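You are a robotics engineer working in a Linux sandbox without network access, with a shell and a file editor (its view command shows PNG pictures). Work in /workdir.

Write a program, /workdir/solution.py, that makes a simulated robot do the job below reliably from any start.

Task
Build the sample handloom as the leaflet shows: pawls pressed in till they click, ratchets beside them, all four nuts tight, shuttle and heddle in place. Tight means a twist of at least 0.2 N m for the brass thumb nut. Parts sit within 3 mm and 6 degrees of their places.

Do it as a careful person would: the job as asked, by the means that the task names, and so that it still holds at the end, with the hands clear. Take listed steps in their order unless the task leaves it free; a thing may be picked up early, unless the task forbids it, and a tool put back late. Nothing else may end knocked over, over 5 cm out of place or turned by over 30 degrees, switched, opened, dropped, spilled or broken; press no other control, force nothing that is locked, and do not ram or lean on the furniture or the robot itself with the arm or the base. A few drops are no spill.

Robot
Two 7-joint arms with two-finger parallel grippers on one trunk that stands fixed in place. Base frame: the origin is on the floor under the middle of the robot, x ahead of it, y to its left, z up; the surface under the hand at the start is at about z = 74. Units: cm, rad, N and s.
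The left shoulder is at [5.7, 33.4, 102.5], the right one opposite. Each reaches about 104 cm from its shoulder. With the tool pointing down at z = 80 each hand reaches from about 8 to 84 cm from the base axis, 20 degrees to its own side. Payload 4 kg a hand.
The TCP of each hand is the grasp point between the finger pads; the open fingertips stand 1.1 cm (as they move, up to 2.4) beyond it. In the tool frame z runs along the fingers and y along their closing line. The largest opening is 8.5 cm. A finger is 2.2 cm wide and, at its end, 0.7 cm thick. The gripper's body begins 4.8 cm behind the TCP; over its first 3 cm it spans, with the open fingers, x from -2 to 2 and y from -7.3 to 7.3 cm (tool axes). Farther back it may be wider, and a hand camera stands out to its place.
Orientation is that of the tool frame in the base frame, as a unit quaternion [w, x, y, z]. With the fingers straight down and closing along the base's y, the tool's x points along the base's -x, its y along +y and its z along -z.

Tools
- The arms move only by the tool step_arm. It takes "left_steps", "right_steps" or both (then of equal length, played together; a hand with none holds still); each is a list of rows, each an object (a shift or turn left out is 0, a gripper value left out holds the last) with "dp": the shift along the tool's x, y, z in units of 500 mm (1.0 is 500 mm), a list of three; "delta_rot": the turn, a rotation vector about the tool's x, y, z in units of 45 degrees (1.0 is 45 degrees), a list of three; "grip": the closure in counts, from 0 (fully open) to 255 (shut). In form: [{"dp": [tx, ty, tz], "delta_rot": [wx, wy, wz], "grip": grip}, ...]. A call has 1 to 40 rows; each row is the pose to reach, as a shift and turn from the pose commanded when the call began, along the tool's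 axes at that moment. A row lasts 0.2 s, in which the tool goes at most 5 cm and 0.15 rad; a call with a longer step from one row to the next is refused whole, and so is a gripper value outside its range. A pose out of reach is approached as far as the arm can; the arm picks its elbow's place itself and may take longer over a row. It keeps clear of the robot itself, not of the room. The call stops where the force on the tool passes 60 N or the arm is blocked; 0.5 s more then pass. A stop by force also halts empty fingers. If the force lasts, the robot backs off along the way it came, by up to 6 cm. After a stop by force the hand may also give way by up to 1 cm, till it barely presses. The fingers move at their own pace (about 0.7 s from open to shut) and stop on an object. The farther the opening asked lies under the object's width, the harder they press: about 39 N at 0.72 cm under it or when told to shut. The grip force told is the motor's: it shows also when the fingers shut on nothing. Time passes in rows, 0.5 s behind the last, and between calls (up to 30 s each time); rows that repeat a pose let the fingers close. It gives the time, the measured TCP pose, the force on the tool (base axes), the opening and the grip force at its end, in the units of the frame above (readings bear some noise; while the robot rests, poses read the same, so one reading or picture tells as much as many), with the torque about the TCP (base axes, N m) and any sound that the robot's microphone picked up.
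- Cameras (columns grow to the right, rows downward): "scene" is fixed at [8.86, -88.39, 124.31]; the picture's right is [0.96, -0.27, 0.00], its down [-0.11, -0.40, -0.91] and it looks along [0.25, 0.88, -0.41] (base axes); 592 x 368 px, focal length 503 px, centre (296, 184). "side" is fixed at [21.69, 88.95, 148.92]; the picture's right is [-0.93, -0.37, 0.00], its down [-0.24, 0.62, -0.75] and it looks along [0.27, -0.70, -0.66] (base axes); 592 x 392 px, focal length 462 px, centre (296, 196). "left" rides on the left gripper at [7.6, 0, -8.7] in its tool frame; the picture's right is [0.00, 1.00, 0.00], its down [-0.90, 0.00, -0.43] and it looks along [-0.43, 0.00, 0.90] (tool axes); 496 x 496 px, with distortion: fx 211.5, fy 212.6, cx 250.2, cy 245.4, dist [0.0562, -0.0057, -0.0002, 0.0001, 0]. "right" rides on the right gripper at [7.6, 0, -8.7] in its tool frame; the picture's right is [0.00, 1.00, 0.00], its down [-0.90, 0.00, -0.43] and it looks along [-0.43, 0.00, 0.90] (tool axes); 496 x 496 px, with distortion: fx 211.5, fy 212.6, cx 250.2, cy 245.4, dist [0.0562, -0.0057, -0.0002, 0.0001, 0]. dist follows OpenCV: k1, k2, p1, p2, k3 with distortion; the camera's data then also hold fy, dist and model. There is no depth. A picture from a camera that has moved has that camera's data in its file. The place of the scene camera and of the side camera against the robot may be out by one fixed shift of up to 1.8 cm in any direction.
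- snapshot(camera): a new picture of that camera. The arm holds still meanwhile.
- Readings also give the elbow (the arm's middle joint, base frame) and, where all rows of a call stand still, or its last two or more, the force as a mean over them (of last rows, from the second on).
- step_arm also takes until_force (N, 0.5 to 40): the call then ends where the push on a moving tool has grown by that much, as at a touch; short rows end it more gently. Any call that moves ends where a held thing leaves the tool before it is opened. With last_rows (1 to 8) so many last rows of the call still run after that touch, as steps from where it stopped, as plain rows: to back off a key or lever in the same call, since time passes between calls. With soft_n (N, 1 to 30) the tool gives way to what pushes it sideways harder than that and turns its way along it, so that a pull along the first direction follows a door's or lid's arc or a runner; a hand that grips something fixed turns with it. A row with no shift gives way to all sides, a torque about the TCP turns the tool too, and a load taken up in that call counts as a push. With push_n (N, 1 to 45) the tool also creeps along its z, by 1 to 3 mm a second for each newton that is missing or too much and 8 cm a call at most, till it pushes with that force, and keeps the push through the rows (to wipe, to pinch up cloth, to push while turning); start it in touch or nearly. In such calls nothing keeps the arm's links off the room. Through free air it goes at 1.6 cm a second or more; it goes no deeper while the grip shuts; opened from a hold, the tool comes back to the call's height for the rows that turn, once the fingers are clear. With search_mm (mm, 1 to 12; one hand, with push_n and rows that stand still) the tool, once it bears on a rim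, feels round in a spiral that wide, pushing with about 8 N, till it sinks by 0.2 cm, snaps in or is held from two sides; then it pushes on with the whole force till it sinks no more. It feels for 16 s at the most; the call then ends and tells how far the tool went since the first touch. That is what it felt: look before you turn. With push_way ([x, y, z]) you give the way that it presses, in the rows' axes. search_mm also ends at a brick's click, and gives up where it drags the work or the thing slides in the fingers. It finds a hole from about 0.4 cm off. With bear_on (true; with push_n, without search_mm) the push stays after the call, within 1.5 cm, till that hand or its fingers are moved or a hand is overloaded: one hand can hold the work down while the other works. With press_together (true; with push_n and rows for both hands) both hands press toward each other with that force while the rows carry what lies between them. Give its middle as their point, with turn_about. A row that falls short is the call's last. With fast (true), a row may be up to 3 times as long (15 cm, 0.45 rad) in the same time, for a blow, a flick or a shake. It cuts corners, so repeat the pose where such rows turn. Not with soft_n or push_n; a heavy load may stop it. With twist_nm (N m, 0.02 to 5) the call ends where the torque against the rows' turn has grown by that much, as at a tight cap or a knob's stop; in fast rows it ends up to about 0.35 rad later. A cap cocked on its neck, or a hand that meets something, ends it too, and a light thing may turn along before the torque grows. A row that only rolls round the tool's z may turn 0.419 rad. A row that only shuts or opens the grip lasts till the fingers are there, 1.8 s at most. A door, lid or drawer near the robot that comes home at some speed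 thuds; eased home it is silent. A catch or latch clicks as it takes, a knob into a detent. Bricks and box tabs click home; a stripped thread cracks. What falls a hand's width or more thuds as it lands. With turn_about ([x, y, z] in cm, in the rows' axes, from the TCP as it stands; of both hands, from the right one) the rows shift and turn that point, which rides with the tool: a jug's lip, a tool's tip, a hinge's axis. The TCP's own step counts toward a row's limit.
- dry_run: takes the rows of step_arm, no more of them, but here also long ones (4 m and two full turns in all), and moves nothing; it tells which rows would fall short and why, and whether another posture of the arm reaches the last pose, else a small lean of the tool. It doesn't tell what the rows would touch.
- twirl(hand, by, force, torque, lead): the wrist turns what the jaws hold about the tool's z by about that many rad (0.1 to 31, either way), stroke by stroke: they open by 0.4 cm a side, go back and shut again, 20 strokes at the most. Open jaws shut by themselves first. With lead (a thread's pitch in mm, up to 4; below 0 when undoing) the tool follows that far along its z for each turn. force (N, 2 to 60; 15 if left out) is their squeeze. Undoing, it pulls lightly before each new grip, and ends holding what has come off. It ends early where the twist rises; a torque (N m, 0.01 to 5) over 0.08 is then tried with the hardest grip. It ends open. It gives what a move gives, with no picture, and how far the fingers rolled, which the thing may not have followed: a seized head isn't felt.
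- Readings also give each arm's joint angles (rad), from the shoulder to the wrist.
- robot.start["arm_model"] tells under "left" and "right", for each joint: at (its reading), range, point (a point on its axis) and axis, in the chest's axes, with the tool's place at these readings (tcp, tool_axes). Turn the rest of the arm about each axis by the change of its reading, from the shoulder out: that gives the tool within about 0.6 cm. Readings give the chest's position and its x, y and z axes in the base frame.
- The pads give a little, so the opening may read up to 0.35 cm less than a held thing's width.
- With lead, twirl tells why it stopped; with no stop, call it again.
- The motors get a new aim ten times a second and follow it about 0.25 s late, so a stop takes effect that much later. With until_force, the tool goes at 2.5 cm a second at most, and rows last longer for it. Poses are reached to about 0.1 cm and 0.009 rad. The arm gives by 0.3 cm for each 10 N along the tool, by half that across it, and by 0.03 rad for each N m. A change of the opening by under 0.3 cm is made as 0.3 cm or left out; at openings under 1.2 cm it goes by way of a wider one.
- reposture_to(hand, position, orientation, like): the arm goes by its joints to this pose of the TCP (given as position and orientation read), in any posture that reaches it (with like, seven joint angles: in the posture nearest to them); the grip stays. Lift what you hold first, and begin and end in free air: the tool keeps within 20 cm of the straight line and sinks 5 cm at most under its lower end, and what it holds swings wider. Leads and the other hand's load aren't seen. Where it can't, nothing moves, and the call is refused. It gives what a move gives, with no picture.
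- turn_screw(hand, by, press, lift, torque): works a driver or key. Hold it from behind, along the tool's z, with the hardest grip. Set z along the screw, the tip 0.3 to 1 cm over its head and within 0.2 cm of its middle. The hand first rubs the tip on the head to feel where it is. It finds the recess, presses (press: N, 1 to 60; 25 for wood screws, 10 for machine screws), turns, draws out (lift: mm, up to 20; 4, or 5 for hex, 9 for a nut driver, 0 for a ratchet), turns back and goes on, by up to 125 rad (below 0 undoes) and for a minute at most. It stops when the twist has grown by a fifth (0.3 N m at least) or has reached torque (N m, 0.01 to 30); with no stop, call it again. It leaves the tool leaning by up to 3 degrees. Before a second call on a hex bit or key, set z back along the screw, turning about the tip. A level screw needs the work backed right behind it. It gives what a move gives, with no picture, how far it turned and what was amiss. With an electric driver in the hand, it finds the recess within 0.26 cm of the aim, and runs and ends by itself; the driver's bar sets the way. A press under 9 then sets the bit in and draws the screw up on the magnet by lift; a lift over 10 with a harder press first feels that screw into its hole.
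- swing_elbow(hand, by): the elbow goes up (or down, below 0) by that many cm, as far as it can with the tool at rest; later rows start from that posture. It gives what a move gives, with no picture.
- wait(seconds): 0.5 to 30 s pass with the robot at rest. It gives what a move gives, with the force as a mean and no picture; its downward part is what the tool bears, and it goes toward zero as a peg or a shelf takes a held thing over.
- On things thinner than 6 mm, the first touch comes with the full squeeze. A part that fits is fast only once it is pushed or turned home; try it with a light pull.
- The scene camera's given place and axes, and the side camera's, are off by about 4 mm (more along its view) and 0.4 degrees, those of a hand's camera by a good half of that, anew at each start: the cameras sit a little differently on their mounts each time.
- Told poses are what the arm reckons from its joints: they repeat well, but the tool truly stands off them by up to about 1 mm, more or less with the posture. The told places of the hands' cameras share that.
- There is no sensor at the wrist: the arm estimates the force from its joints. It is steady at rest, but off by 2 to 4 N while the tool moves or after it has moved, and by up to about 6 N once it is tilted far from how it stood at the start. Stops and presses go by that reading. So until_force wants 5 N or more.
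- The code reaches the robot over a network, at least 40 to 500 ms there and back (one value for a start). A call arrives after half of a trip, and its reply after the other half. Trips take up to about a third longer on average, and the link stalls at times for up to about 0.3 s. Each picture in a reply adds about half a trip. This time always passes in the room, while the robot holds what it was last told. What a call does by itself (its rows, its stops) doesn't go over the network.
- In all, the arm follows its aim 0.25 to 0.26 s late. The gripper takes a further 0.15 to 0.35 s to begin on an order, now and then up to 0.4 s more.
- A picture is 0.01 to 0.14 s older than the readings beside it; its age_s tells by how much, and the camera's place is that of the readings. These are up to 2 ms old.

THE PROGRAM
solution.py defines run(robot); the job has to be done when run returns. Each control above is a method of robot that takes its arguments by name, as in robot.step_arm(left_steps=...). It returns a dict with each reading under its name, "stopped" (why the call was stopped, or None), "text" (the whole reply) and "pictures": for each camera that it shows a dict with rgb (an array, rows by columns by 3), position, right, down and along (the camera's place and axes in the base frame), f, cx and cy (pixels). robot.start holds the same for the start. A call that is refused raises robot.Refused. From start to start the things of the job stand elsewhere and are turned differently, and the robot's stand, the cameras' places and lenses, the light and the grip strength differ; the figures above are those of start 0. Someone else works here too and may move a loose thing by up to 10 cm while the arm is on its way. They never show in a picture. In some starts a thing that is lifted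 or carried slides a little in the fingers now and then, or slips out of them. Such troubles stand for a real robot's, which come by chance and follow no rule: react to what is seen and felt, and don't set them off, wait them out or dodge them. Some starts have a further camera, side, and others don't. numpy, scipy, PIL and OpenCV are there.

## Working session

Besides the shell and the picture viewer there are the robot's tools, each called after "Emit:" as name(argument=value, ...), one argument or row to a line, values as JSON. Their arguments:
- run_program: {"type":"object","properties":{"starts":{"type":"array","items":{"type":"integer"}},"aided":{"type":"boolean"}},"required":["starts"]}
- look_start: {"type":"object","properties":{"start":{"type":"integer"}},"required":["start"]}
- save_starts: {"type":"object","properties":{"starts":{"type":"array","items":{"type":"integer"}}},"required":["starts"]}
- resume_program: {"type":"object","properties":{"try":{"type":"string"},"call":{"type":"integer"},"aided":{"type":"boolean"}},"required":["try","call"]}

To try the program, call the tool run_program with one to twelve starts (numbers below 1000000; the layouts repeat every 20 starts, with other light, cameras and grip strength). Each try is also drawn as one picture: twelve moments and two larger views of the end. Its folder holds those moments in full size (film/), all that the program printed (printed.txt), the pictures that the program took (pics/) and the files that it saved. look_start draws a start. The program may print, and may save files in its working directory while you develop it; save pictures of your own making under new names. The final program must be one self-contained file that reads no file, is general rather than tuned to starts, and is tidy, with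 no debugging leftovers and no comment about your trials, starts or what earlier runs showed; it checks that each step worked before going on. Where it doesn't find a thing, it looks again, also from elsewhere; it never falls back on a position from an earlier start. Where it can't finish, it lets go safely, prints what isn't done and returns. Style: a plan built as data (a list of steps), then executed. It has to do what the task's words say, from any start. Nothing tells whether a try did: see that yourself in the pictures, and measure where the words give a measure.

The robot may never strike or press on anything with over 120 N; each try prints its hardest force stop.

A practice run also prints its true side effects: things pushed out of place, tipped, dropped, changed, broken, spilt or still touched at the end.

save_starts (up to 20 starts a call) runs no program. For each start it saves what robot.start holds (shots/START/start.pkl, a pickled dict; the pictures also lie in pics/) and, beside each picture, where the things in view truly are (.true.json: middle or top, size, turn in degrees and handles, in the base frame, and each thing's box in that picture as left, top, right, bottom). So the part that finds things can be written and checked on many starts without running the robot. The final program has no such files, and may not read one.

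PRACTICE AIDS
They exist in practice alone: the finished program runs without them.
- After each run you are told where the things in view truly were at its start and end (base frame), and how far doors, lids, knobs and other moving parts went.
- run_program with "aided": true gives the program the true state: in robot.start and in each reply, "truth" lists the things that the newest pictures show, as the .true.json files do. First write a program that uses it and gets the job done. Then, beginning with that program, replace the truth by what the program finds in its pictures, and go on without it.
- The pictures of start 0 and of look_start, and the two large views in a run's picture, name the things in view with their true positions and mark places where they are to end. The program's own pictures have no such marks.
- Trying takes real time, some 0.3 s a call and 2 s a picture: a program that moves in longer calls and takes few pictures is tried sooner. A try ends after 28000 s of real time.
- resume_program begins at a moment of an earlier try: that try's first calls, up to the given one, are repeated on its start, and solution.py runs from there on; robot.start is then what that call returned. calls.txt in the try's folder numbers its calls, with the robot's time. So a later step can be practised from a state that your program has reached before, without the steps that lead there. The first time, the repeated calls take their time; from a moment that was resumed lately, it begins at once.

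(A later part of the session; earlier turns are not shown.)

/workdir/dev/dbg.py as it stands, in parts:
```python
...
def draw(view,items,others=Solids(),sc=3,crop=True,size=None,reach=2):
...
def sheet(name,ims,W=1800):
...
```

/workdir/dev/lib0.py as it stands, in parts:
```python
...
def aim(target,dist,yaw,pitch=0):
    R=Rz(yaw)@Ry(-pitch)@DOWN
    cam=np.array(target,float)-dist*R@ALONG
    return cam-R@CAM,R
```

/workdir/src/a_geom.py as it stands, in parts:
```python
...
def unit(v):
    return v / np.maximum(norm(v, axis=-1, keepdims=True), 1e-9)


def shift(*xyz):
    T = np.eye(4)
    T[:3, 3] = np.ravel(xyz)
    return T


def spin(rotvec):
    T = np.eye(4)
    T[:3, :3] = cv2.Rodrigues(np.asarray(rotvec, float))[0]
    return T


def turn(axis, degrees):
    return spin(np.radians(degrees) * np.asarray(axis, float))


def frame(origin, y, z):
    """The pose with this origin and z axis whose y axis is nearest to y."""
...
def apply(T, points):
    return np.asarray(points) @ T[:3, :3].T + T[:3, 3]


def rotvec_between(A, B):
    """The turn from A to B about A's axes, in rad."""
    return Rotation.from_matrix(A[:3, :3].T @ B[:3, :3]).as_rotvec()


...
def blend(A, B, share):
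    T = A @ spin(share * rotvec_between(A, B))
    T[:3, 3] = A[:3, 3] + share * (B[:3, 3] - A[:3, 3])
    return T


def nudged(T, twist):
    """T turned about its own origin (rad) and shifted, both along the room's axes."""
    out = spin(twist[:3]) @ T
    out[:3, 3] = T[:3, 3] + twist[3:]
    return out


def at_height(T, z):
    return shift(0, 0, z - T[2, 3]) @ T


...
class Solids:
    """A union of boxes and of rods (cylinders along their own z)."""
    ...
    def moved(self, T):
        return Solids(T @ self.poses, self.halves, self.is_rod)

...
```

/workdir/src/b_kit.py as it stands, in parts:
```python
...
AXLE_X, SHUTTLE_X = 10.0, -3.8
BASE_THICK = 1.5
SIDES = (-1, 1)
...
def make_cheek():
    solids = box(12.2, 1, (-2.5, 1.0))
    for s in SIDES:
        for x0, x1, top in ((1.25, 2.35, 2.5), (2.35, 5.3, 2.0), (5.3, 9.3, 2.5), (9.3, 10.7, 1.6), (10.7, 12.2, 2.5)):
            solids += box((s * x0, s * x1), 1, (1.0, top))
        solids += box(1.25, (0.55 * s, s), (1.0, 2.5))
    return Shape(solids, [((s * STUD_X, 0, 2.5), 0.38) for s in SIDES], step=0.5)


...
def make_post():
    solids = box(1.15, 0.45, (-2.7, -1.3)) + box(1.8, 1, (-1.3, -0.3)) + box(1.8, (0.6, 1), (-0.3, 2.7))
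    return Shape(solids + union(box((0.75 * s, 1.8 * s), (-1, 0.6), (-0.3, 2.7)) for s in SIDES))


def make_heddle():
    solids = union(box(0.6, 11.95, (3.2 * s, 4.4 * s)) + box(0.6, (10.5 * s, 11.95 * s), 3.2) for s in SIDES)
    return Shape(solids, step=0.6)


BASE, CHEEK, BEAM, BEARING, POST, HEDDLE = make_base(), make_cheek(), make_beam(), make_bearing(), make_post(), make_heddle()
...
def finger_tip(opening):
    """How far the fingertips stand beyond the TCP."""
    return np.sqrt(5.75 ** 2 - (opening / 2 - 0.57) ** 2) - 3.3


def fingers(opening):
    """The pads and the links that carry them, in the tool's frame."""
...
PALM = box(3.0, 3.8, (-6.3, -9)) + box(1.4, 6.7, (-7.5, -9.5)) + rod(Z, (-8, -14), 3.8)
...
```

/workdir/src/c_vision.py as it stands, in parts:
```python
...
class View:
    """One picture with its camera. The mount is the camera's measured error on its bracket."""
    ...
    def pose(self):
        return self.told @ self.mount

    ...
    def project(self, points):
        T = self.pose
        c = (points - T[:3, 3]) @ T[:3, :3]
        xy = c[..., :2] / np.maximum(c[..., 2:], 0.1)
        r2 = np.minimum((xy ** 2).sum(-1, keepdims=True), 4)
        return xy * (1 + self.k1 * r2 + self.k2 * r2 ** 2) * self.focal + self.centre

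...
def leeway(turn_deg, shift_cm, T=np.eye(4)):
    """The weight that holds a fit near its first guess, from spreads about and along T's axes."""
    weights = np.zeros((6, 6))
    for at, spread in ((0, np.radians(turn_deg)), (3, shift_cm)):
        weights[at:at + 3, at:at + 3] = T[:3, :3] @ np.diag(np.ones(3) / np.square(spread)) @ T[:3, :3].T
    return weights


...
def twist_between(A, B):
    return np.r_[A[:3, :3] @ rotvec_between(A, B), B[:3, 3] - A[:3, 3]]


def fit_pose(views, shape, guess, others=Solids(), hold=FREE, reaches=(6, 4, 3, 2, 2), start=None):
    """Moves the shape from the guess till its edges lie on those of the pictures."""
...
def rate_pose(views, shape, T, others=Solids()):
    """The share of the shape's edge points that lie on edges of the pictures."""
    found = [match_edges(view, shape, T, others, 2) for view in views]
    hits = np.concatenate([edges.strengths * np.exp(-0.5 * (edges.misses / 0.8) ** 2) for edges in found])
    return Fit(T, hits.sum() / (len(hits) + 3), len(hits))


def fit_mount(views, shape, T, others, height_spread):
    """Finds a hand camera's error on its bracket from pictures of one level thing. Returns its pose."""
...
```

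View /workdir/v/a.png

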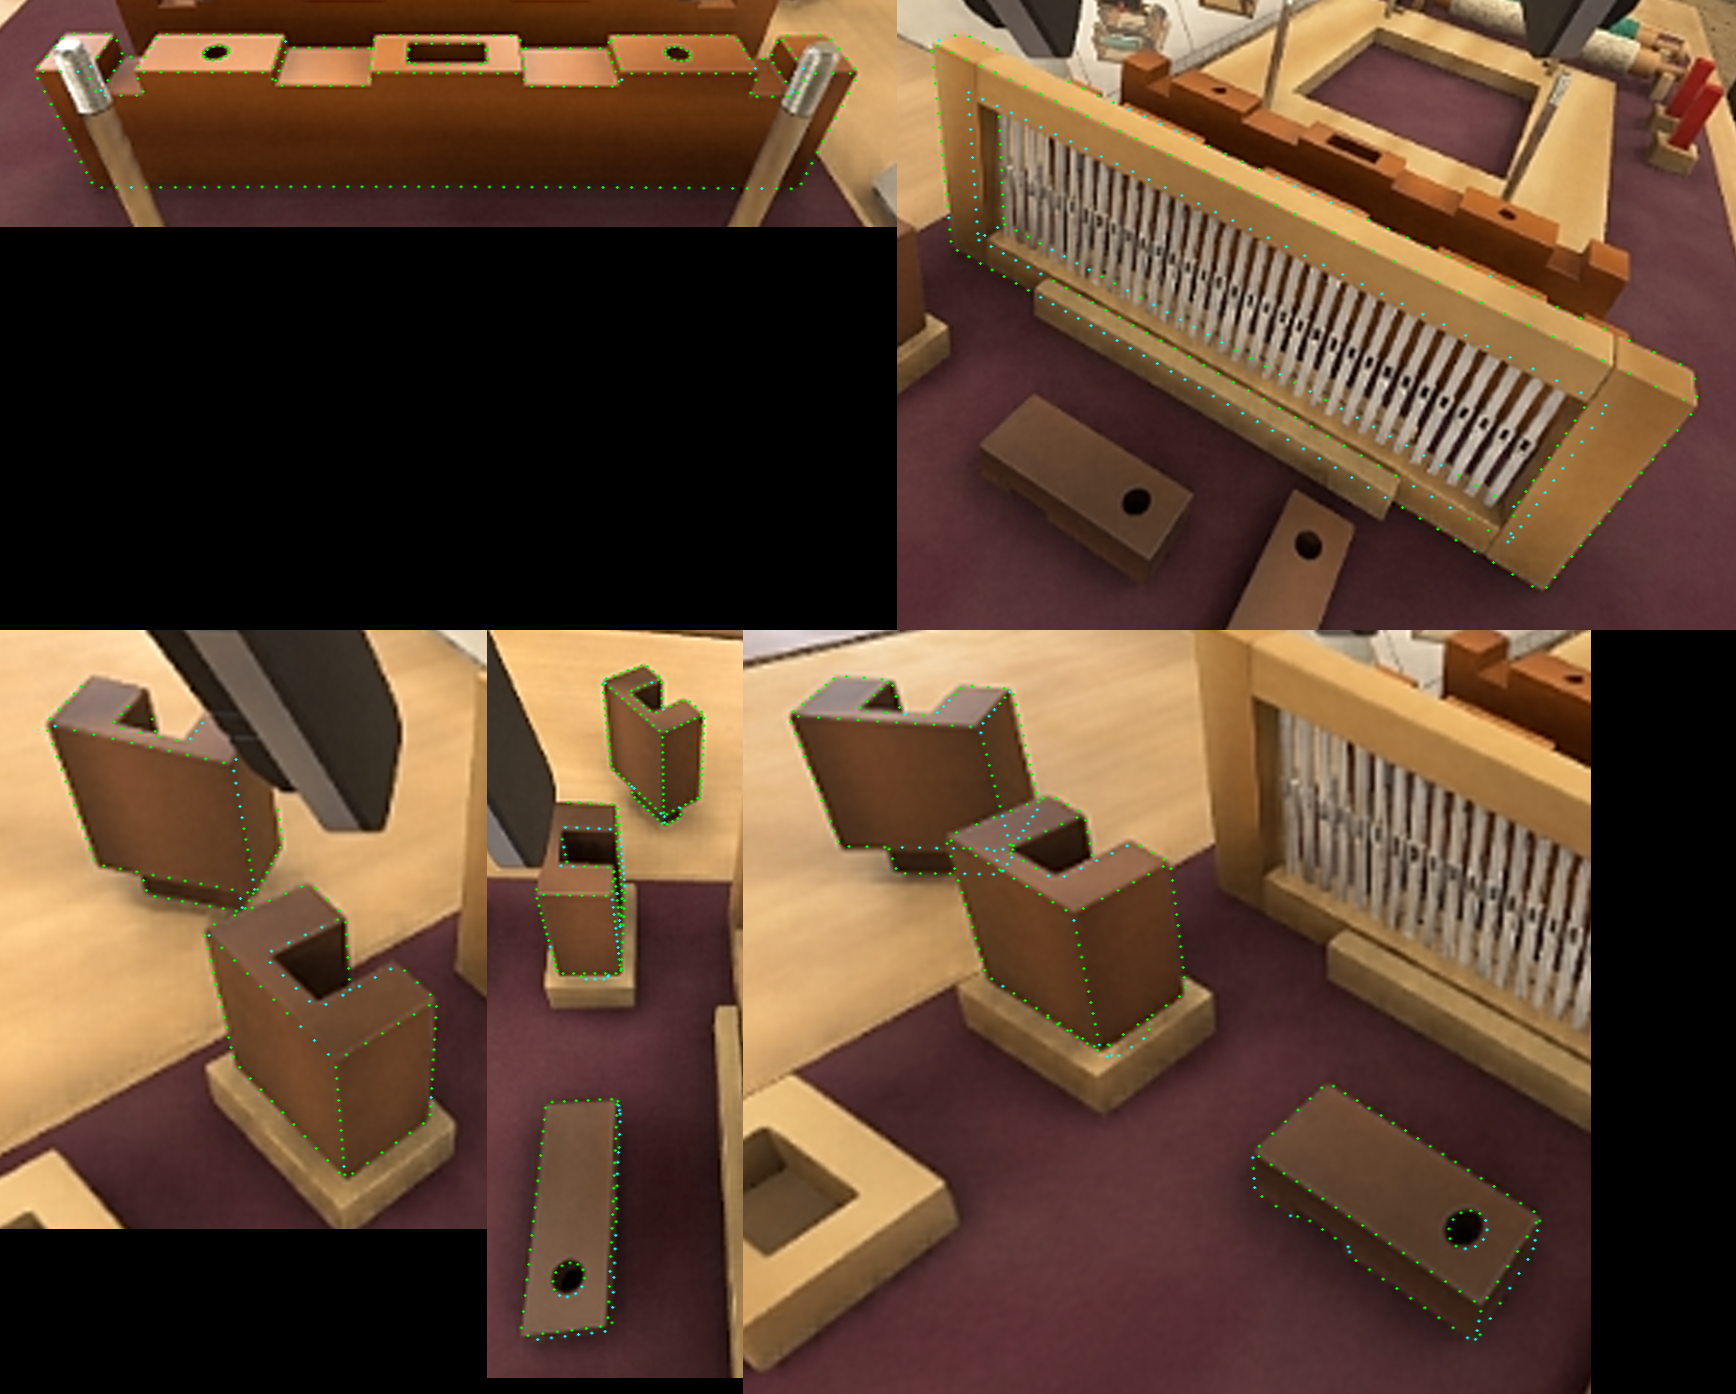

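```bash
cd /workdir; python3 - <<'E'
s=open('src/b_kit.py').read()
s=s.replace("(2.35, 5.3, 2.0), (5.3, 9.3, 2.5), (9.3, 10.7, 1.6), (10.7, 12.2, 2.5)","(2.35, 5.27, 1.9), (5.27, 9.37, 2.5), (9.37, 10.63, 1.65), (10.63, 12.2, 2.5)").replace("(0.55 * s, s)","(0.57 * s, s)").replace("0.38)","0.36)")
s=s.replace("(-2.7, -1.3)) + box(1.8, 1, (-1.3, -0.3)) + box(1.8, (0.6, 1)","(-2.7, -1.4)) + box(1.8, 1, (-1.4, -0.3)) + box(1.8, (0.55, 1)").replace("(0.75 * s, 1.8 * s), (-1, 0.6)","(0.68 * s, 1.8 * s), (-1, 0.55)")
s=s.replace("(3.2 * s, 4.4 * s)) + box(0.6, (10.5 * s, 11.95 * s), 3.2)","(3.0 * s, 4.4 * s)) + box(0.6, (10.15 * s, 11.95 * s), 3.0)").replace("-15.7","-15.65").replace("BASE_THICK = 1.5","BASE_THICK = 1.6")
open('src/b_kit.py','w').write(s)
E
cat > src/d_arm.py <<'E'


# ---------------------------------------------------------------- arms

class Trouble(Exception):
    """A step did not go as meant."""


DOWN = turn(Y, 180)
CAMERA = frame((7.6, 0, -8.7), (-0.902, 0, -0.431), (-0.431, 0, 0.902))
WIDE = 8.5


class Kinematics:
    """One arm's joints, from the model that the robot gives."""

    def __init__(self, model, chest, side):
        self.zero, self.limits = np.array(model["at"]), np.array(model["range"])
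        self.points = apply(chest, model["point"])
        self.axes = unit(np.array(model["axis"])) @ chest[:3, :3].T
        self.tool = chest @ frame(model["tcp"], *model["tool_axes"][1:])
        self.side, self.shoulder = side, self.points[1]

    def forward(self, q):
        """The tool's pose and the points and axes of the joints."""
        R, p, points, axes = np.eye(3), np.zeros(3), [], []
        for point, axis, angle in zip(self.points, self.axes, q - self.zero):
            points.append(R @ point + p)
            axes.append(R @ axis)
            R = R @ cv2.Rodrigues(axis * angle)[0]
            p = points[-1] - R @ point
        T = shift(p)
        T[:3, :3] = R
        return T @ self.tool, np.array(points), np.array(axes)

    def solve(self, T, q, rounds=30, elbow=None):
        """The joints nearest to q that reach T, with the third joint held at elbow if that is given."""
        q = np.array(q, float)
        free = np.ones(7)
        if elbow is not None:
            q[2], free[2] = elbow, 0
        for _ in range(rounds):
            now, points, axes = self.forward(q)
            error = np.r_[now[:3, :3] @ cv2.Rodrigues(now[:3, :3].T @ T[:3, :3])[0][:, 0], (T - now)[:3, 3] / 30]
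            if norm(error) < 2e-3:
                return q
            J = np.r_[axes.T, np.cross(axes, now[:3, 3] - points).T / 30] * free
            step = J.T @ np.linalg.solve(J @ J.T + 1e-3 * np.eye(6), error)
            q += step * min(1, 0.6 / norm(step))
            q[3] = max(q[3], 0.1)
        return None

    def margin(self, q):
        """How far the joints are from their limits and from a stretched arm, in rad."""
        return -1 if q is None else min((q - self.limits[:, 0]).min(), (self.limits[:, 1] - q).min(), q[3] - 0.25)

    def posture(self, T, wanted=0.15):
        """Easy joint angles for a tool pose, elbow up and a little out; None if it is out of reach."""
        wrist = apply(T, (0, 0, -30.95)) - self.shoulder
        if not 27 < norm(wrist) < 73:
            return None
        bearing = np.arctan2(wrist[1], wrist[0]) * -self.side
        for elbow in (-0.6, -1.1, 0.0, -1.6):
            q = self.solve(T, (bearing - 0.1, 0.8, elbow, 1.4, 0.4, 1.2, 0.0), elbow=elbow)
            if q is not None:
                q = (q + np.pi) % (2 * np.pi) - np.pi
                if self.margin(q) > wanted:
                    return q
        return None

    def track(self, poses, q):
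        """The joints at the end of a path and the least margin on the way."""
        least = 9
        for T in poses:
            q = self.solve(T, q, 10)
            least = min(least, self.margin(q))
            if q is None:
                break
        return q, least


def between(A, B, step_cm, step_deg=8):
    """Poses from just after A up to B."""
    distance, angle = gap(A, B)
    count = max(1, int(np.ceil(max(distance / step_cm, angle / step_deg))))
    return [blend(A, B, k / count) for k in range(1, count + 1)]


class Hand:
    """One arm with its gripper and camera, and the latest readings of them."""

    def __init__(self, robot, name):
        self.robot, self.name, self.side = robot, name, 1 if name == "left" else -1
        start = robot.start
        chest = frame(start["chest position"], *start["chest axes"][1:])
        self.arm = Kinematics(start["arm_model"][name], chest, self.side)
        self.mount = np.eye(4)
        self.read(start)
        self.aim = self.pose

    def read(self, reply):
        w, x, y, z = reply[self.name + "_orientation"]
        self.pose = shift(reply[self.name + "_position"]) @ spin(Rotation.from_quat([x, y, z, w]).as_rotvec())
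        self.joints = np.array(reply[self.name + "_joint angles"])
        self.opening = reply[self.name + "_grip_width"]
        self.force = np.array(reply[self.name + "_wrist_force"])
        self.moment = np.array(reply[self.name + "_moment"])
        self.reply = reply

    def call(self, control, **arguments):
        """Runs a control that leaves the tool wherever it ends."""
        self.read(getattr(self.robot, control)(hand=self.name, **arguments))
        self.aim = self.pose
        return self.reply

    def play(self, poses, opening=None, **options):
        """Takes the tool through the poses, one a row. Returns why it was stopped, or None."""
        for first in range(0, len(poses), 40):
            part = poses[first:first + 40]
            rows = [{"dp": list(apply(inv(self.aim), T[:3, 3]) / 50),
                     "delta_rot": list(rotvec_between(self.aim, T) / (np.pi / 4))} for T in part]
            if opening is not None:
                rows[0]["grip"] = int(np.clip(round(255 * (1 - opening / WIDE)), 0, 255))
            self.read(self.robot.step_arm(**{self.name + "_steps": rows}, **options))
            distance, angle = gap(part[-1], self.pose)
            astray = distance > 0.5 or angle > 2 or "push_n" in options or "soft_n" in options
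            self.aim = self.pose if self.reply["stopped"] or astray else part[-1]
            if self.reply["stopped"]:
                return self.reply["stopped"]
        return None

    def move(self, T, step_cm=4.5, **options):
        return self.play(between(self.aim, T, step_cm), **options)

    def grip(self, opening):
        self.play([self.aim], opening)

    def look(self):
        picture = self.robot.snapshot(camera=self.name)["pictures"][self.name]
        return View(picture, self.mount, (fingers(self.opening) + PALM).moved(self.pose))
E
cat > dev/mk.sh <<'E'
#!/bin/bash
# mk.sh experiment.py : library + dev helpers + experiment -> solution.py
cd /workdir; cat src/[a-y]_*.py dev/devlib.py "$@" > solution.py; python3 -m py_compile solution.py
E
chmod +x dev/mk.sh
cat > dev/devlib.py <<'E'


import pickle, time
np.set_printoptions(precision=2,suppress=True,linewidth=170)
def ypr(T): return np.r_[T[:3,3],Rotation.from_matrix(T[:3,:3]).as_euler('ZYX',degrees=True)].round(2)
def brief(rep):
    skip=('left_','right_','chest','left joints','right joints')
    return ' | '.join(l for l in rep['text'].split('\n') if not l.startswith(skip))
def keep(view,name,**kw):
    pickle.dump(dict(rgb=cv2.imencode('.png',view.rgb)[1],told=view.told,mount=view.mount.copy(),blockers=(view.blockers.poses,view.blockers.halves,view.blockers.is_rod),**kw),open(name+'.pkl','wb'))
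def down(x,y,z,yaw=0): return shift(x,y,z)@turn(Z,yaw)@DOWN
E
cat > dev/e4.py <<'E'
def run(robot):
    L,R=Hand(robot,'left'),Hand(robot,'right')
    for H in (L,R):
        for T in (down(45,30*H.side,98,0),down(40,30*H.side,98,90*H.side),down(40,30*H.side,98,180),down(40,30*H.side,98,-90*H.side),down(25,45*H.side,100,0)):
            t=time.time();q=H.arm.posture(T);t=time.time()-t
            if q is None: print('none');continue
            qq=Rotation.from_matrix(T[:3,:3]).as_quat()
            t0=H.reply['time_s'];t1=time.time()
            try: rep=H.call('reposture_to',position=list(T[:3,3]),orientation=[qq[3],*qq[:3]],like=list(q))
            except robot.Refused as e: print('refused',e);continue
            print(H.name,'%.3f'%t,q,H.joints,'fk err',gap(H.arm.forward(H.joints)[0],H.pose),gap(T,H.pose),rep['time_s']-t0,time.time()-t1,brief(rep))
    for w in (7,6,5,4,3,2,1,0,3,8.5):
        t0=L.reply['time_s'];L.grip(w);print(w,L.opening,L.reply['time_s']-t0,brief(L.reply))
        if w in (7,4,2,0): keep(L.look(),f'g{w}',opening=L.opening)
    T=down(40,20,95,45)
    L.move(T);print(twist_between(T,L.pose))
    for k in range(4):
        L.play([nudged(L.aim,twist_between(L.pose,T))]);print(twist_between(T,L.pose)*[57,57,57,1,1,1])
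    for k in range(6):
        L.play([shift(0.03,0,0)@L.aim]);print(L.pose[:3,3]-T[:3,3])
    for k in range(6):
        L.play([shift(-0.03,0,0)@L.aim]);print(L.pose[:3,3]-T[:3,3])
    L.move(down(30,45,100,0))
    # is the base loose? grip its front bar and pull
    R.move(down(40,-30,100,-90));R.move(down(34.75,2.3,92,-90),opening=7.5)
    R.move(down(34.75,2.3,77.6,-90),2,until_force=10);print(brief(R.reply))
    R.grip(0);print(R.opening,R.force)
    R.move(shift(-1.5,0,0)@R.aim,0.3,until_force=15);print(brief(R.reply),R.force,R.pose[:3,3])
    R.grip(7.5);R.move(at_height(R.aim,95))
    v=R.look();f=fit_pose([v],BASE,shift(43.5,2.3,76.4),hold=ON_LEVEL,reaches=(10,8,6,4,2,2));print(ypr(f.pose),f.support)
    print(robot.dry_run(right_steps=[dict(dp=[0,2,0])]))
E
dev/mk.sh dev/e4.py
```

```text
(no output)
```

Emit:
run_program(
  starts=[7],
)

```text
start 7: the program ran to its end; ended at 101 s after 51 calls; force stops 0; side effects: none; picture: runs/006_start7/film.png
truly, at the start (base frame, cm): loom cheek middle [44.5, 20.0, 77.3], turned -90.0 degrees; heddle block middle [54.5, 36.0, 77.7], turned 90.0 degrees; loom cheek middle [44.5, 25.2, 77.3], turned -90.0 degrees; heddle block middle [63.1, 33.9, 76.7], turned 128.0 degrees; warp beam middle [41.2, -18.9, 77.2], turned -90.0 degrees; cloth beam middle [41.2, -26.6, 77.2], turned -90.0 degrees; bearing block middle [39.2, 36.2, 75.5], turned 1.0 degrees; bearing block middle [32.3, 44.0, 75.5], turned 38.0 degrees; bearing block middle [45.5, 36.0, 75.5], turned -90.0 degrees; bearing block middle [25.9, 41.7, 75.5], turned -28.0 degrees; rigid heddle middle [44.5, 30.5, 79.2], turned 0.0 degrees; orange stick shuttle middle [44.5, -33.5, 76.2], turned 0.0 degrees; ratchet pawl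 middle [27.5, -4.5, 78.0], turned -90.0 degrees; ratchet pawl middle [27.5, -10.5, 78.0], turned -90.0 degrees; brass thumb nut middle [33.4, -38.5, 75.6], turned -180.0 degrees; brass thumb nut middle [34.5, -44.5, 74.9], turned 76.0 degrees
truly, at the end (base frame, cm): loom cheek middle [44.5, 20.0, 77.3], turned -90.0 degrees; heddle block middle [54.5, 36.0, 77.7], turned 90.0 degrees; loom cheek middle [44.5, 25.2, 77.3], turned -90.0 degrees; heddle block middle [63.1, 33.9, 76.7], turned 128.0 degrees; warp beam middle [41.2, -18.9, 77.2], turned -90.0 degrees; cloth beam middle [41.2, -26.6, 77.2], turned -90.0 degrees; bearing block middle [39.2, 36.2, 75.5], turned 1.0 degrees; bearing block middle [32.3, 44.0, 75.5], turned 38.0 degrees; bearing block middle [45.5, 36.0, 75.5], turned -90.0 degrees; bearing block middle [25.9, 41.7, 75.5], turned -28.0 degrees; rigid heddle middle [44.5, 30.5, 79.2], turned 0.0 degrees; orange stick shuttle middle [44.5, -33.5, 76.2], turned 0.0 degrees; ratchet pawl middle [27.5, -4.5, 78.0], turned -90.0 degrees; ratchet pawl middle [27.5, -10.5, 78.0], turned -90.0 degrees; brass thumb nut middle [33.4, -38.5, 75.6], turned -180.0 degrees; brass thumb nut middle [34.5, -44.5, 74.9], turned 76.0 degrees
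0.12  1.08  1.35] fk err (np.float64(0.08383403723889254), np.float64(0.14829811369031679)) (np.float64(0.037416573867742414), np.float64(0.16208130496294304)) 5.400000000000002 3.2648072242736816 time_s: 30.1
right 0.001 [-0.42  0.2  -0.6   1.9   0.13  1.08 -0.23] [-0.36  0.19 -0.52  1.9   0.1   1.07 -0.2 ] fk err (np.float64(0.08265966938153914), np.float64(0.06561913024564989)) (np.float64(0.05744562646537999), np.float64(0.25623408857388347)) 5.699999999999996 3.5554580688476562 time_s: 35.8
right 0.001 [-0.42  0.2  -0.6   1.9   0.13  1.08 -1.8 ] [-0.4   0.2  -0.57  1.9   0.12  1.07 -1.79] fk err (np.float64(0.04418485377330691), np.float64(0.15308293921929386)) (np.float64(0.05), np.float64(0.16208130496295006)) 5.600000000000001 3.4934945106506348 time_s: 41.4
right 0.001 [-1.29 -0.17 -0.6   2.13 -0.1   1.15 -2.4 ] [-1.26 -0.16 -0.58  2.13 -0.09  1.15 -2.42] fk err (np.float64(0.0580125055174709), np.float64(0.12719929789408085)) (np.float64(0.04898979485566977), np.float64(0.2806902870644362)) 3.200000000000003 2.1209256649017334 time_s: 44.6
7 7.04 24.1 time_s: 46.0
6 6.05 2.200000000000003 time_s: 48.2
5 5.06 1.5999999999999943 time_s: 49.8
4 4.03 1.5 time_s: 51.3
3 3.04 2.200000000000003 time_s: 53.5
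2 2.05 1.5 time_s: 55.0
1 1.02 2.200000000000003 time_s: 57.2
0 0.0 1.3999999999999986 time_s: 58.6
3 3.01 2.1999999999999957 time_s: 60.8
8.5 8.51 2.1000000000000014 time_s: 62.9
[ 0.    0.    0.    0.02  0.   -0.15]
[-0.04  0.11 -0.08  0.01 -0.01  0.14]
[ 0.03 -0.36 -0.08  0.   -0.04 -0.07]
[ 0.06  0.15 -0.08  0.   -0.01  0.03]
[ 0.06  0.15  0.39 -0.02  0.04  0.04]
[-0.02  0.03  0.03]
[-0.02  0.03  0.03]
[0.09 0.05 0.03]
[0.09 0.05 0.03]
[0.09 0.05 0.03]
[0.19 0.1  0.05]
[0.19 0.1  0.06]
[0.08 0.08 0.03]
[0.08 0.08 0.02]
[0.08 0.08 0.02]
[-0.02  0.04  0.05]
[-0.02  0.04  0.05]
time_s: 92.3 | right hand out of reach, approached as far as the arm can: row 1 (row 1: joint 6, 7 at its end (1 is at the shoulder); short by 1.5 cm and 0.017 rad)
0.0 [-0.6  0.  -0.1]
time_s: 96.2 [-2.3 -1.5 -1.5] [ 36.11 -31.65  99.65]
[43.52  2.56 76.4  -0.17 -0.    0.  ] 0.5720797665272882
{'stopped': None, 'text': 'right hand would fall short: row 1 (row 1: joint 6, 7 at its end (1 is at the shoulder); short by 97.1 cm and 0.0 rad; no clear posture reaches the last pose from here)', 'right hand would fall short': 'row 1 (row 1: joint 6, 7 at its end (1 is at the shoulder); short by 97.1 cm and 0.0 rad; no clear posture reaches the last pose from here)', 'pictures': {}}
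```

```bash
cd /workdir; head -8 runs/006_start7/printed.txt | sed 's/np.float64//g' | cut -c1-260
python3 - <<'E'
import sys; sys.path.insert(0,'dev')
from dbg import *
d=pickle.load(open('shots/7/start.pkl','rb'))
for h,s in (('left',1),('right',-1)):
    K=Kinematics(d['arm_model'][h],frame(d['chest position'],*d['chest axes'][1:]),s)
    for x,y in ((24,18),(27,5),(25,35),(32,50),(45,0),(70,0),(71.7,3.9),(71.7,1),(68.7,1),(80,50),(84.5,28)):
        print(h,x,y,[None if q is None else q.round(2).tolist() for q in [K.posture(shift(x,y*s,z)@DOWN) for z in (78,85,92)]])
    break
E
```

```text
left 0.001 [-0.38  0.32 -0.6   1.76  0.2   1.12  2.86] [-0.39  0.33 -0.61  1.76  0.2   1.12  2.86] fk err ((0.10387822253699189), (0.10785388008967921)) ((0.0299999999999964), (0.0)) 2.0 1.340207576751709 time_s: 2.0
left 0.001 [-0.42  0.2  -0.6   1.9   0.13  1.08  1.34] [-0.41  0.2  -0.58  1.9   0.12  1.07  1.35] fk err ((0.034631597686724774), (0.15582809719954277)) ((0.056568542494922595), (0.25627278855807933)) 5.4 3.60347318649292 time_s: 7.4
left 0.001 [-0.42  0.2  -0.6   1.9   0.13  1.08 -0.23] [-0.38  0.2  -0.54  1.9   0.11  1.07 -0.2 ] fk err ((0.07375852166107667), (0.12954260568167003)) ((0.036055512754640605), (0.25623408857388347)) 5.699999999999999 3.7668697834014893 time_s: 13.1
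left 0.001 [-0.42  0.2  -0.6   1.9   0.13  1.08 -1.8 ] [-0.41  0.2  -0.58  1.9   0.12  1.07 -1.79] fk err ((0.08646696112088796), (0.16617343217088604)) ((0.03464101615137681), (0.2292174268282805)) 5.6 3.5704853534698486 time_s: 18.7
left 0.001 [-1.29 -0.16 -0.6   2.13 -0.1   1.15 -2.4 ] [-1.23 -0.16 -0.55  2.13 -0.09  1.15 -2.42] fk err ((0.05229640240947633), (0.08952944384549728)) ((0.017320508075691483), (0.11459152082898796)) 3.1999999999999993 2.1374869346618652 time_s: 21.9
right 0.001 [-0.38  0.32 -0.6   1.76  0.2   1.12  2.86] [-0.38  0.33 -0.6   1.75  0.2   1.12  2.85] fk err ((0.039633705081857616), (0.1084954429194661)) ((0.05656854249492762), (0.22918281247557193)) 24.7 1.7618434429168701 time_s: 24.7
right 0.001 [-0.42  0.2  -0.6   1.9   0.13  1.08  1.34] [-0.39  0.2  -0.56  1.9   0.12  1.08  1.35] fk err ((0.08383403723889254), (0.14829811369031679)) ((0.037416573867742414), (0.16208130496294304)) 5.400000000000002 3.2648072242736816 time_s: 30.1
right 0.001 [-0.42  0.2  -0.6   1.9   0.13  1.08 -0.23] [-0.36  0.19 -0.52  1.9   0.1   1.07 -0.2 ] fk err ((0.08265966938153914), (0.06561913024564989)) ((0.05744562646537999), (0.25623408857388347)) 5.699999999999996 3.5554580688476562 time_s: 35.8
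left 24 18 [None, None, [0.1, 0.04, -0.6, 2.3, 0.03, 0.81, 2.42]]
left 27 5 [[0.49, 0.67, -0.6, 2.15, 0.75, 0.54, 1.48], [0.48, 0.48, -0.6, 2.09, 0.42, 0.69, 1.79], [0.45, 0.32, -0.6, 1.99, 0.23, 0.89, 1.97]]
left 25 35 [None, None, None]
left 32 50 [[-1.03, 0.62, -0.6, 2.28, 0.83, 0.46, 2.89], [-1.37, 0.6, -1.1, 2.2, 0.78, 0.8, 2.89], [-1.09, 0.23, -0.6, 2.1, 0.17, 0.85, -2.75]]
left 45 0 [[0.35, 0.89, -0.6, 1.6, 0.62, 0.85, 1.95], [0.35, 0.77, -0.6, 1.54, 0.49, 0.99, 2.05], [0.35, 0.67, -0.6, 1.45, 0.39, 1.14, 2.13]]
left 70 0 [None, None, None]
left 71.7 3.9 [[0.42, 1.31, 0.0, 0.4, 0.0, 1.43, 2.73], None, None]
left 71.7 1 [None, None, None]
left 68.7 1 [[0.34, 1.29, -0.6, 0.55, 0.59, 1.39, 2.5], [0.36, 1.23, -0.6, 0.45, 0.56, 1.53, 2.53], None]
left 80 50 [None, None, None]
left 84.5 28 [None, None, None]
```

```bash
cd /workdir; python3 - <<'E'
s=open('src/d_arm.py').read()
s=s.replace("if not 27 < norm(wrist) < 73:","if not 26 < norm(wrist) < 73:")
s=s.replace('''    def grip(self, opening):''','''    def crossing(self, goal, joints):
        """A level path round the shoulder to the goal, turning the way that the wrist allows."""
        start, hub = self.aim, self.arm.shoulder[:2]
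        a, b = (complex(*(T[:2, 3] - hub)) for T in (start, goal))
        sweep = np.angle(b / a)
        change = goal[:3, :3] @ start[:3, :3].T
        yaw = np.arctan2(change[1, 0] - change[0, 1], change[0, 0] + change[1, 1])
        by_joints = -self.side * (joints - self.joints)[[0, 2, 4, 6]] @ (1, -0.7, 0.7, 1)
        yaw += 2 * np.pi * round((by_joints - yaw) / (2 * np.pi))
        untwisted = spin(-yaw * Z) @ goal
        length = np.hypot(abs(abs(b) - abs(a)) + abs(sweep) * max(abs(a), abs(b)), goal[2, 3] - start[2, 3])
        count = int(max(length / 4, (abs(yaw) + norm(rotvec_between(start, untwisted))) / 0.14)) + 1
        path = []
        for share in np.arange(1, count + 1) / count:
            T = spin(share * yaw * Z) @ blend(start, untwisted, share)
            point = (abs(a) + share * (abs(b) - abs(a))) * np.exp(1j * (np.angle(a) + share * sweep))
            T[:2, 3] = hub + (point.real, point.imag)
            path.append(T)
        return path

    def reposture(self, T, joints):
        x, y, z, w = Rotation.from_matrix(T[:3, :3]).as_quat()
        self.call("reposture_to", position=list(T[:3, 3]), orientation=[w, x, y, z], like=list(joints))

    def grip(self, opening):''')
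open('src/d_arm.py','w').write(s)
E
cat > dev/exp.py <<'E'
def travel(H,T,z=95,opening=None):
    q=H.arm.posture(T); top=at_height(T,max(z,T[2,3]))
    up=at_height(H.aim,max(z,H.aim[2,3]))
    path=between(H.aim,up,4.5); a=H.aim; H.aim=up; path+=H.crossing(top,q); H.aim=a; path+=between(top,T,4.5)
    qe,m=H.arm.track(path,H.joints)
    assert m>0.03,(m,qe,q)
    st=H.play(path,opening)
    print('travel',H.name,'plan',q,'pred',qe,'got',H.joints,st or '')
    assert gap(T,H.pose)[0]<0.5
def say(H,tag): print(tag,H.pose[:3,3],'w',H.opening,'F',H.force,'M',H.moment,brief(H.reply))
def calibrate(H,c):
    V=[]
    for yaw,pitch,dx,dy in ((0,0,-7,0),(90,-20,-2,8),(90,20,-2,-12),(180,15,5,0)):
        travel(H,shift(c[0]+dx,c[1]+dy*H.side,94)@turn(Z,yaw*H.side)@turn(Y,-pitch)@DOWN,94);V.append(H.look())
    B=fit_mount(V,BASE,shift(*c),Solids(),0.05);print('base',ypr(B),'mount',ypr(H.mount),rate_pose(V,BASE,B).support)
    return B
def pick(H,T,w,extra=1.4):
    travel(H,shift(0,0,4)@T,opening=w+extra);H.move(T,1,until_force=8);say(H,'down');H.grip(max(w-1,0));say(H,'gripped');
    G=H.pose;H.move(shift(0,0,5)@H.aim,2);return G
def tool_at(P,point,depth,w,yaw):
    p=apply(P,point);return shift(p+Z*(finger_tip(w)-depth))@turn(Z,yaw+ypr(P)[3])@DOWN
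def see(H,shape,T,n=1,**k):
    v=H.look();f=fit_pose([v],shape,T,**k);print('  see',ypr(f.pose),'%.2f'%f.support,f.count);return f.pose,v
E
cat > dev/e5.py <<'E'
def run(robot):
    L,R=Hand(robot,'left'),Hand(robot,'right')
    travel(L,down(30,58,105,60),105)
    B=calibrate(R,(44.5,2.3,76.4))
    travel(R,down(34.75,2.3,82,-90),opening=7.5)
    R.move(down(34.75,2.3,77.3,-90),2,until_force=10);say(R,'down')
    R.grip(0);say(R,'grip')
    R.move(shift(-1.5,0,0)@R.aim,0.3,until_force=15);say(R,'pull')
    R.grip(7.5);R.move(at_height(R.aim,94))
    B,_=see(R,BASE,shift(-0.7,0,0)@B,hold=ON_LEVEL,reaches=(12,10,8,6,4,2,2))
    for P,sx in ((shift(27.5,-4.5,78),1),(shift(27.5,-10.5,78),-1)):
        T=tool_at(P,(0,0,3),1.8,1.2,-90)
        travel(R,shift(0,0,6)@T,opening=3);P,v=see(R,PAWL,P,hold=ON_LEVEL)
        T=tool_at(P,(0,0,3),1.8,1.2,-90)
        G=inv(pick(R,T,1.2))@P
        goal=B@shift(sx*SOCKET_X,SOCKET_Y,3.0)
        travel(R,shift(0,0,1)@goal@inv(G),92)
        B,v=see(R,BASE,B,hold=ON_LEVEL);keep(v,f'pawl{sx}');goal=B@shift(sx*SOCKET_X,SOCKET_Y,3.0)
        P=fit_pose([v],PAWL,R.pose@G,hold=leeway((2,0.1,0.1),(0.02,0.3,0.05))).pose;print('in hand',ypr(P),ypr(R.pose@G),'goal',ypr(goal))
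        G=inv(R.pose)@P
        R.move(shift(0,0,0.3)@goal@inv(G));R.move(shift(0,0,-2)@R.aim,0.2,until_force=6);say(R,'touch');print(ypr(R.pose@G))
        for n in (10,20,35):
            R.play([R.aim]*6,push_n=n);say(R,f'push {n}');print(ypr(R.pose@G))
        R.grip(2.6);say(R,'open');R.move(shift(0,0,5)@R.aim);P,v=see(R,PAWL,shift(0,0,-1.4)@goal,hold=leeway(0.5,(0.1,0.1,1)),others=BASE.solids.moved(B));keep(v,f'pawlin{sx}')
E
dev/mk.sh dev/exp.py dev/e5.py
```

```text
(no output)
```

Emit:
run_program(
  starts=[7],
)

```text
start 7: the program ran to its end; ended at 93 s after 48 calls; force stops 0; side effects: none; picture: runs/007_start7/film.png
truly, at the start (base frame, cm): loom cheek middle [44.5, 20.0, 77.3], turned -90.0 degrees; heddle block middle [54.5, 36.0, 77.7], turned 90.0 degrees; loom cheek middle [44.5, 25.2, 77.3], turned -90.0 degrees; heddle block middle [63.1, 33.9, 76.7], turned 128.0 degrees; warp beam middle [41.2, -18.9, 77.2], turned -90.0 degrees; cloth beam middle [41.2, -26.6, 77.2], turned -90.0 degrees; bearing block middle [39.2, 36.2, 75.5], turned 1.0 degrees; bearing block middle [32.3, 44.0, 75.5], turned 38.0 degrees; bearing block middle [45.5, 36.0, 75.5], turned -90.0 degrees; bearing block middle [25.9, 41.7, 75.5], turned -28.0 degrees; rigid heddle middle [44.5, 30.5, 79.2], turned 0.0 degrees; orange stick shuttle middle [44.5, -33.5, 76.2], turned 0.0 degrees; ratchet pawl middle [27.5, -4.5, 78.0], turned -90.0 degrees; ratchet pawl middle [27.5, -10.5, 78.0], turned -90.0 degrees; brass thumb nut middle [33.4, -38.5, 75.6], turned -180.0 degrees; brass thumb nut middle [34.5, -44.5, 74.9], turned 76.0 degrees
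truly, at the end (base frame, cm): loom cheek middle [44.5, 20.0, 77.3], turned -90.0 degrees; heddle block middle [54.5, 36.0, 77.7], turned 90.0 degrees; loom cheek middle [44.5, 25.2, 77.3], turned -90.0 degrees; heddle block middle [63.1, 33.9, 76.7], turned 128.0 degrees; warp beam middle [41.2, -18.9, 77.2], turned -90.0 degrees; cloth beam middle [41.2, -26.6, 77.2], turned -90.0 degrees; bearing block middle [39.2, 36.2, 75.5], turned 1.0 degrees; bearing block middle [32.3, 44.0, 75.5], turned 38.0 degrees; bearing block middle [45.5, 36.0, 75.5], turned -90.0 degrees; bearing block middle [25.9, 41.7, 75.5], turned -28.0 degrees; rigid heddle middle [44.5, 30.5, 79.2], turned 0.0 degrees; orange stick shuttle middle [44.5, -33.5, 76.2], turned 0.0 degrees; ratchet pawl middle [51.0, -11.7, 79.4], turned -89.0 degrees; ratchet pawl middle [33.5, -12.8, 77.0], turned -69.0 degrees; brass thumb nut middle [33.4, -38.5, 75.6], turned -180.0 degrees; brass thumb nut middle [34.5, -44.5, 74.9], turned 76.0 degrees
the force on the tool changed by as much as was asked; the commanded pose now lies on the row's line, as far along as the tool got
[ 51.11 -11.82  79.41   0.57   0.17  -0.3 ]
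push 10 [ 51.02 -11.71  83.09] w 1.22 F [-4.1 -0.1  9.4] M [-0.25 -0.24 -0.06] time_s: 56.5
[ 51.11 -11.81  79.41   0.57   0.17  -0.47]
push 20 [ 51.05 -11.71  83.09] w 1.22 F [-6.3 -2.7 18.4] M [-0.25 -0.14 -0.03] time_s: 58.6
[ 51.14 -11.8   79.41   0.57   0.17  -0.3 ]
push 35 [ 51.1  -11.67  83.07] w 1.22 F [-9.7 -5.4 35. ] M [-0.2  -0.07  0.  ] time_s: 60.7
[ 51.2  -11.75  79.39   0.73   0.01  -0.14]
open [ 51.11 -11.65  83.07] w 2.59 F [-3.1  0.9 -0.1] M [-0.1  -0.49 -0.08] time_s: 62.6
  see [ 51.2  -11.83  78.49   0.37  -0.11   0.02] 0.74 43
travel right plan [ 0.32  0.34 -0.6   2.17  0.29  0.71  0.45] pred [ 0.17  0.39 -0.8   2.17  0.41  0.74  0.32] got [ 0.18  0.39 -0.79  2.16  0.4   0.75  0.34] 
  see [ 27.66 -10.49  78.    -0.74   0.     0.  ] 0.65 51
travel right plan [ 0.33  0.39 -0.6   2.2   0.36  0.65  0.37] pred [ 0.22  0.43 -0.75  2.19  0.47  0.68  0.25] got [ 0.21  0.43 -0.76  2.19  0.46  0.68  0.26] 
down [ 27.62 -10.44  81.76] w 2.59 F [-2.6  0.5  0.4] M [-0.06 -0.48  0.09] time_s: 73.6
gripped [ 27.61 -10.44  81.76] w 1.22 F [-2.7  0.4  0.4] M [-0.04 -0.48  0.09] time_s: 75.3
travel right plan [ 0.16  0.54 -0.6   2.02  0.45  0.71  0.54] pred [ 0.09  0.57 -0.7   2.02  0.53  0.74  0.46] got [ 0.09  0.58 -0.71  2.01  0.53  0.75  0.46] 
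  see [43.97  2.35 76.42  0.46 -0.    0.03] 0.26 251
in hand [ 37.07 -11.9   80.51   0.23   0.25  -0.92] [ 37.07 -11.87  80.51   0.23   0.24  -0.08] goal [ 37.03 -11.86  79.41   0.46  -0.     0.03]
touch [ 37.01 -11.87  83.18] w 1.22 F [-0.6 -1.2  0.9] M [ 0.2  -0.23 -0.04] time_s: 83.0 | stopped in row 4 (right hand): the force on the tool changed by as much as was asked; the commanded pose now lies on the row's line, as far along as the tool got
[ 37.03 -11.88  79.42   0.23   0.49   0.14]
push 10 [ 37.01 -11.83  83.18] w 1.22 F [-2.2 -2.3 10.2] M [ 0.1  -0.14 -0.05] time_s: 85.1
[ 37.03 -11.85  79.42   0.23   0.49  -0.02]
push 20 [ 36.98 -11.76  83.17] w 1.22 F [-3.5 -3.1 19.4] M [-0.05 -0.06 -0.05] time_s: 87.2
[ 37.   -11.79  79.41   0.4    0.49  -0.18]
push 35 [ 36.96 -11.72  83.12] w 1.22 F [-4.7 -5.  33.6] M [ 0.24  0.11 -0.06] time_s: 89.3
[ 37.   -11.73  79.36   0.55   0.16   0.14]
open [ 36.95 -11.72  83.12] w 2.59 F [-0.5  0.  -0.2] M [ 0.03 -0.15  0.02] time_s: 91.4
  see [ 37.03 -11.86  77.98   0.46   0.01   0.03] 0.19 42
```

```bash
cd /workdir; grep -v ^travel runs/007_start7/printed.txt | head -12 | cut -c1-260; cat >> dev/dbg.py <<'E'
PIC=dict(f=211.5,fy=212.6,cx=250.2,cy=245.4,dist=(0.0562,-0.0057))
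def load(f):
    d=pickle.load(open(f if f.endswith('.pkl') else f+'.pkl','rb')); T=d['told']
    v=View(dict(PIC,rgb=cv2.imdecode(d['rgb'],1),position=T[:3,3],down=T[:3,1],along=T[:3,2]),d['mount'],Solids(*d['blockers'])); v.d=d; return v
def raw(v,sc=1.2,c=None,r=None):
    im=v.rgb[...,::-1]
    if c is not None:
        u=np.round(v.project(np.array(c,float))).astype(int); im=cv2.copyMakeBorder(im,r,r,r,r,0)[u[1]:u[1]+2*r,u[0]:u[0]+2*r]
    return cv2.rotate(cv2.resize(im,None,fx=sc,fy=sc,interpolation=cv2.INTER_CUBIC),cv2.ROTATE_180)
E
python3 - <<'E'
import sys; sys.path.insert(0,'dev')
from dbg import *
V=[load('runs/007_start7/'+n) for n in ('pawl1','pawlin1','pawl-1')]
B=shift(43.97,2.35,76.42)@turn(Z,0.46)
sheet('a',[draw(v,[(BASE,B)],sc=1.2,crop=False) for v in V]+[raw(v,6,c,50) for v,c in zip(V,([51,-11.8,77],[51,-11.8,77],[37,-11.8,77]))])
E
```

```text
base [44.7   2.33 76.41  0.11  0.01  0.02] mount [-0.04  0.13  0.29  0.12  0.06 -0.02] 0.7952611091142961
down [34.65  2.29 77.27] w 7.52 F [-0.1 -1.3 -1.1] M [ 0.24 -0.06 -0.05] time_s: 28.4
grip [34.65  2.28 77.34] w 5.47 F [ 1.3  0.1 -1.8] M [-0.14 -0.1   0.09] time_s: 30.7
pull [33.22  2.21 77.33] w 5.47 F [0.2 0.1 1.4] M [-0.07 -0.83 -0.12] time_s: 32.5
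  see [44.07  2.36 76.47  0.45 -0.01  0.02] 0.42 461
  see [27.64 -4.46 78.    1.54  0.    0.  ] 0.70 51
down [27.54 -4.49 81.68] w 2.62 F [-3.7  1.5  0.7] M [-0.24 -0.61  0.05] time_s: 43.8
gripped [27.54 -4.49 81.68] w 1.22 F [-3.6  1.4  0.8] M [-0.22 -0.62  0.06] time_s: 45.5
  see [43.98  2.3  76.45  0.4  -0.01  0.02] 0.29 244
in hand [ 51.18 -11.9   80.4    0.57   0.17  -0.3 ] [ 51.18 -11.78  80.4    0.57   0.16   0.  ] goal [ 51.14 -11.8   79.44   0.4   -0.01   0.02]
touch [ 51.02 -11.73  83.09] w 1.22 F [-2.   1.1  0.1] M [-0.15 -0.32 -0.05] time_s: 54.4 | stopped in row 5 (right hand): the force on the tool changed by as much as was asked; the commanded pose now lies on the row's line, as far along as the tool got
[ 51.11 -11.82  79.41   0.57   0.17  -0.3 ]
```

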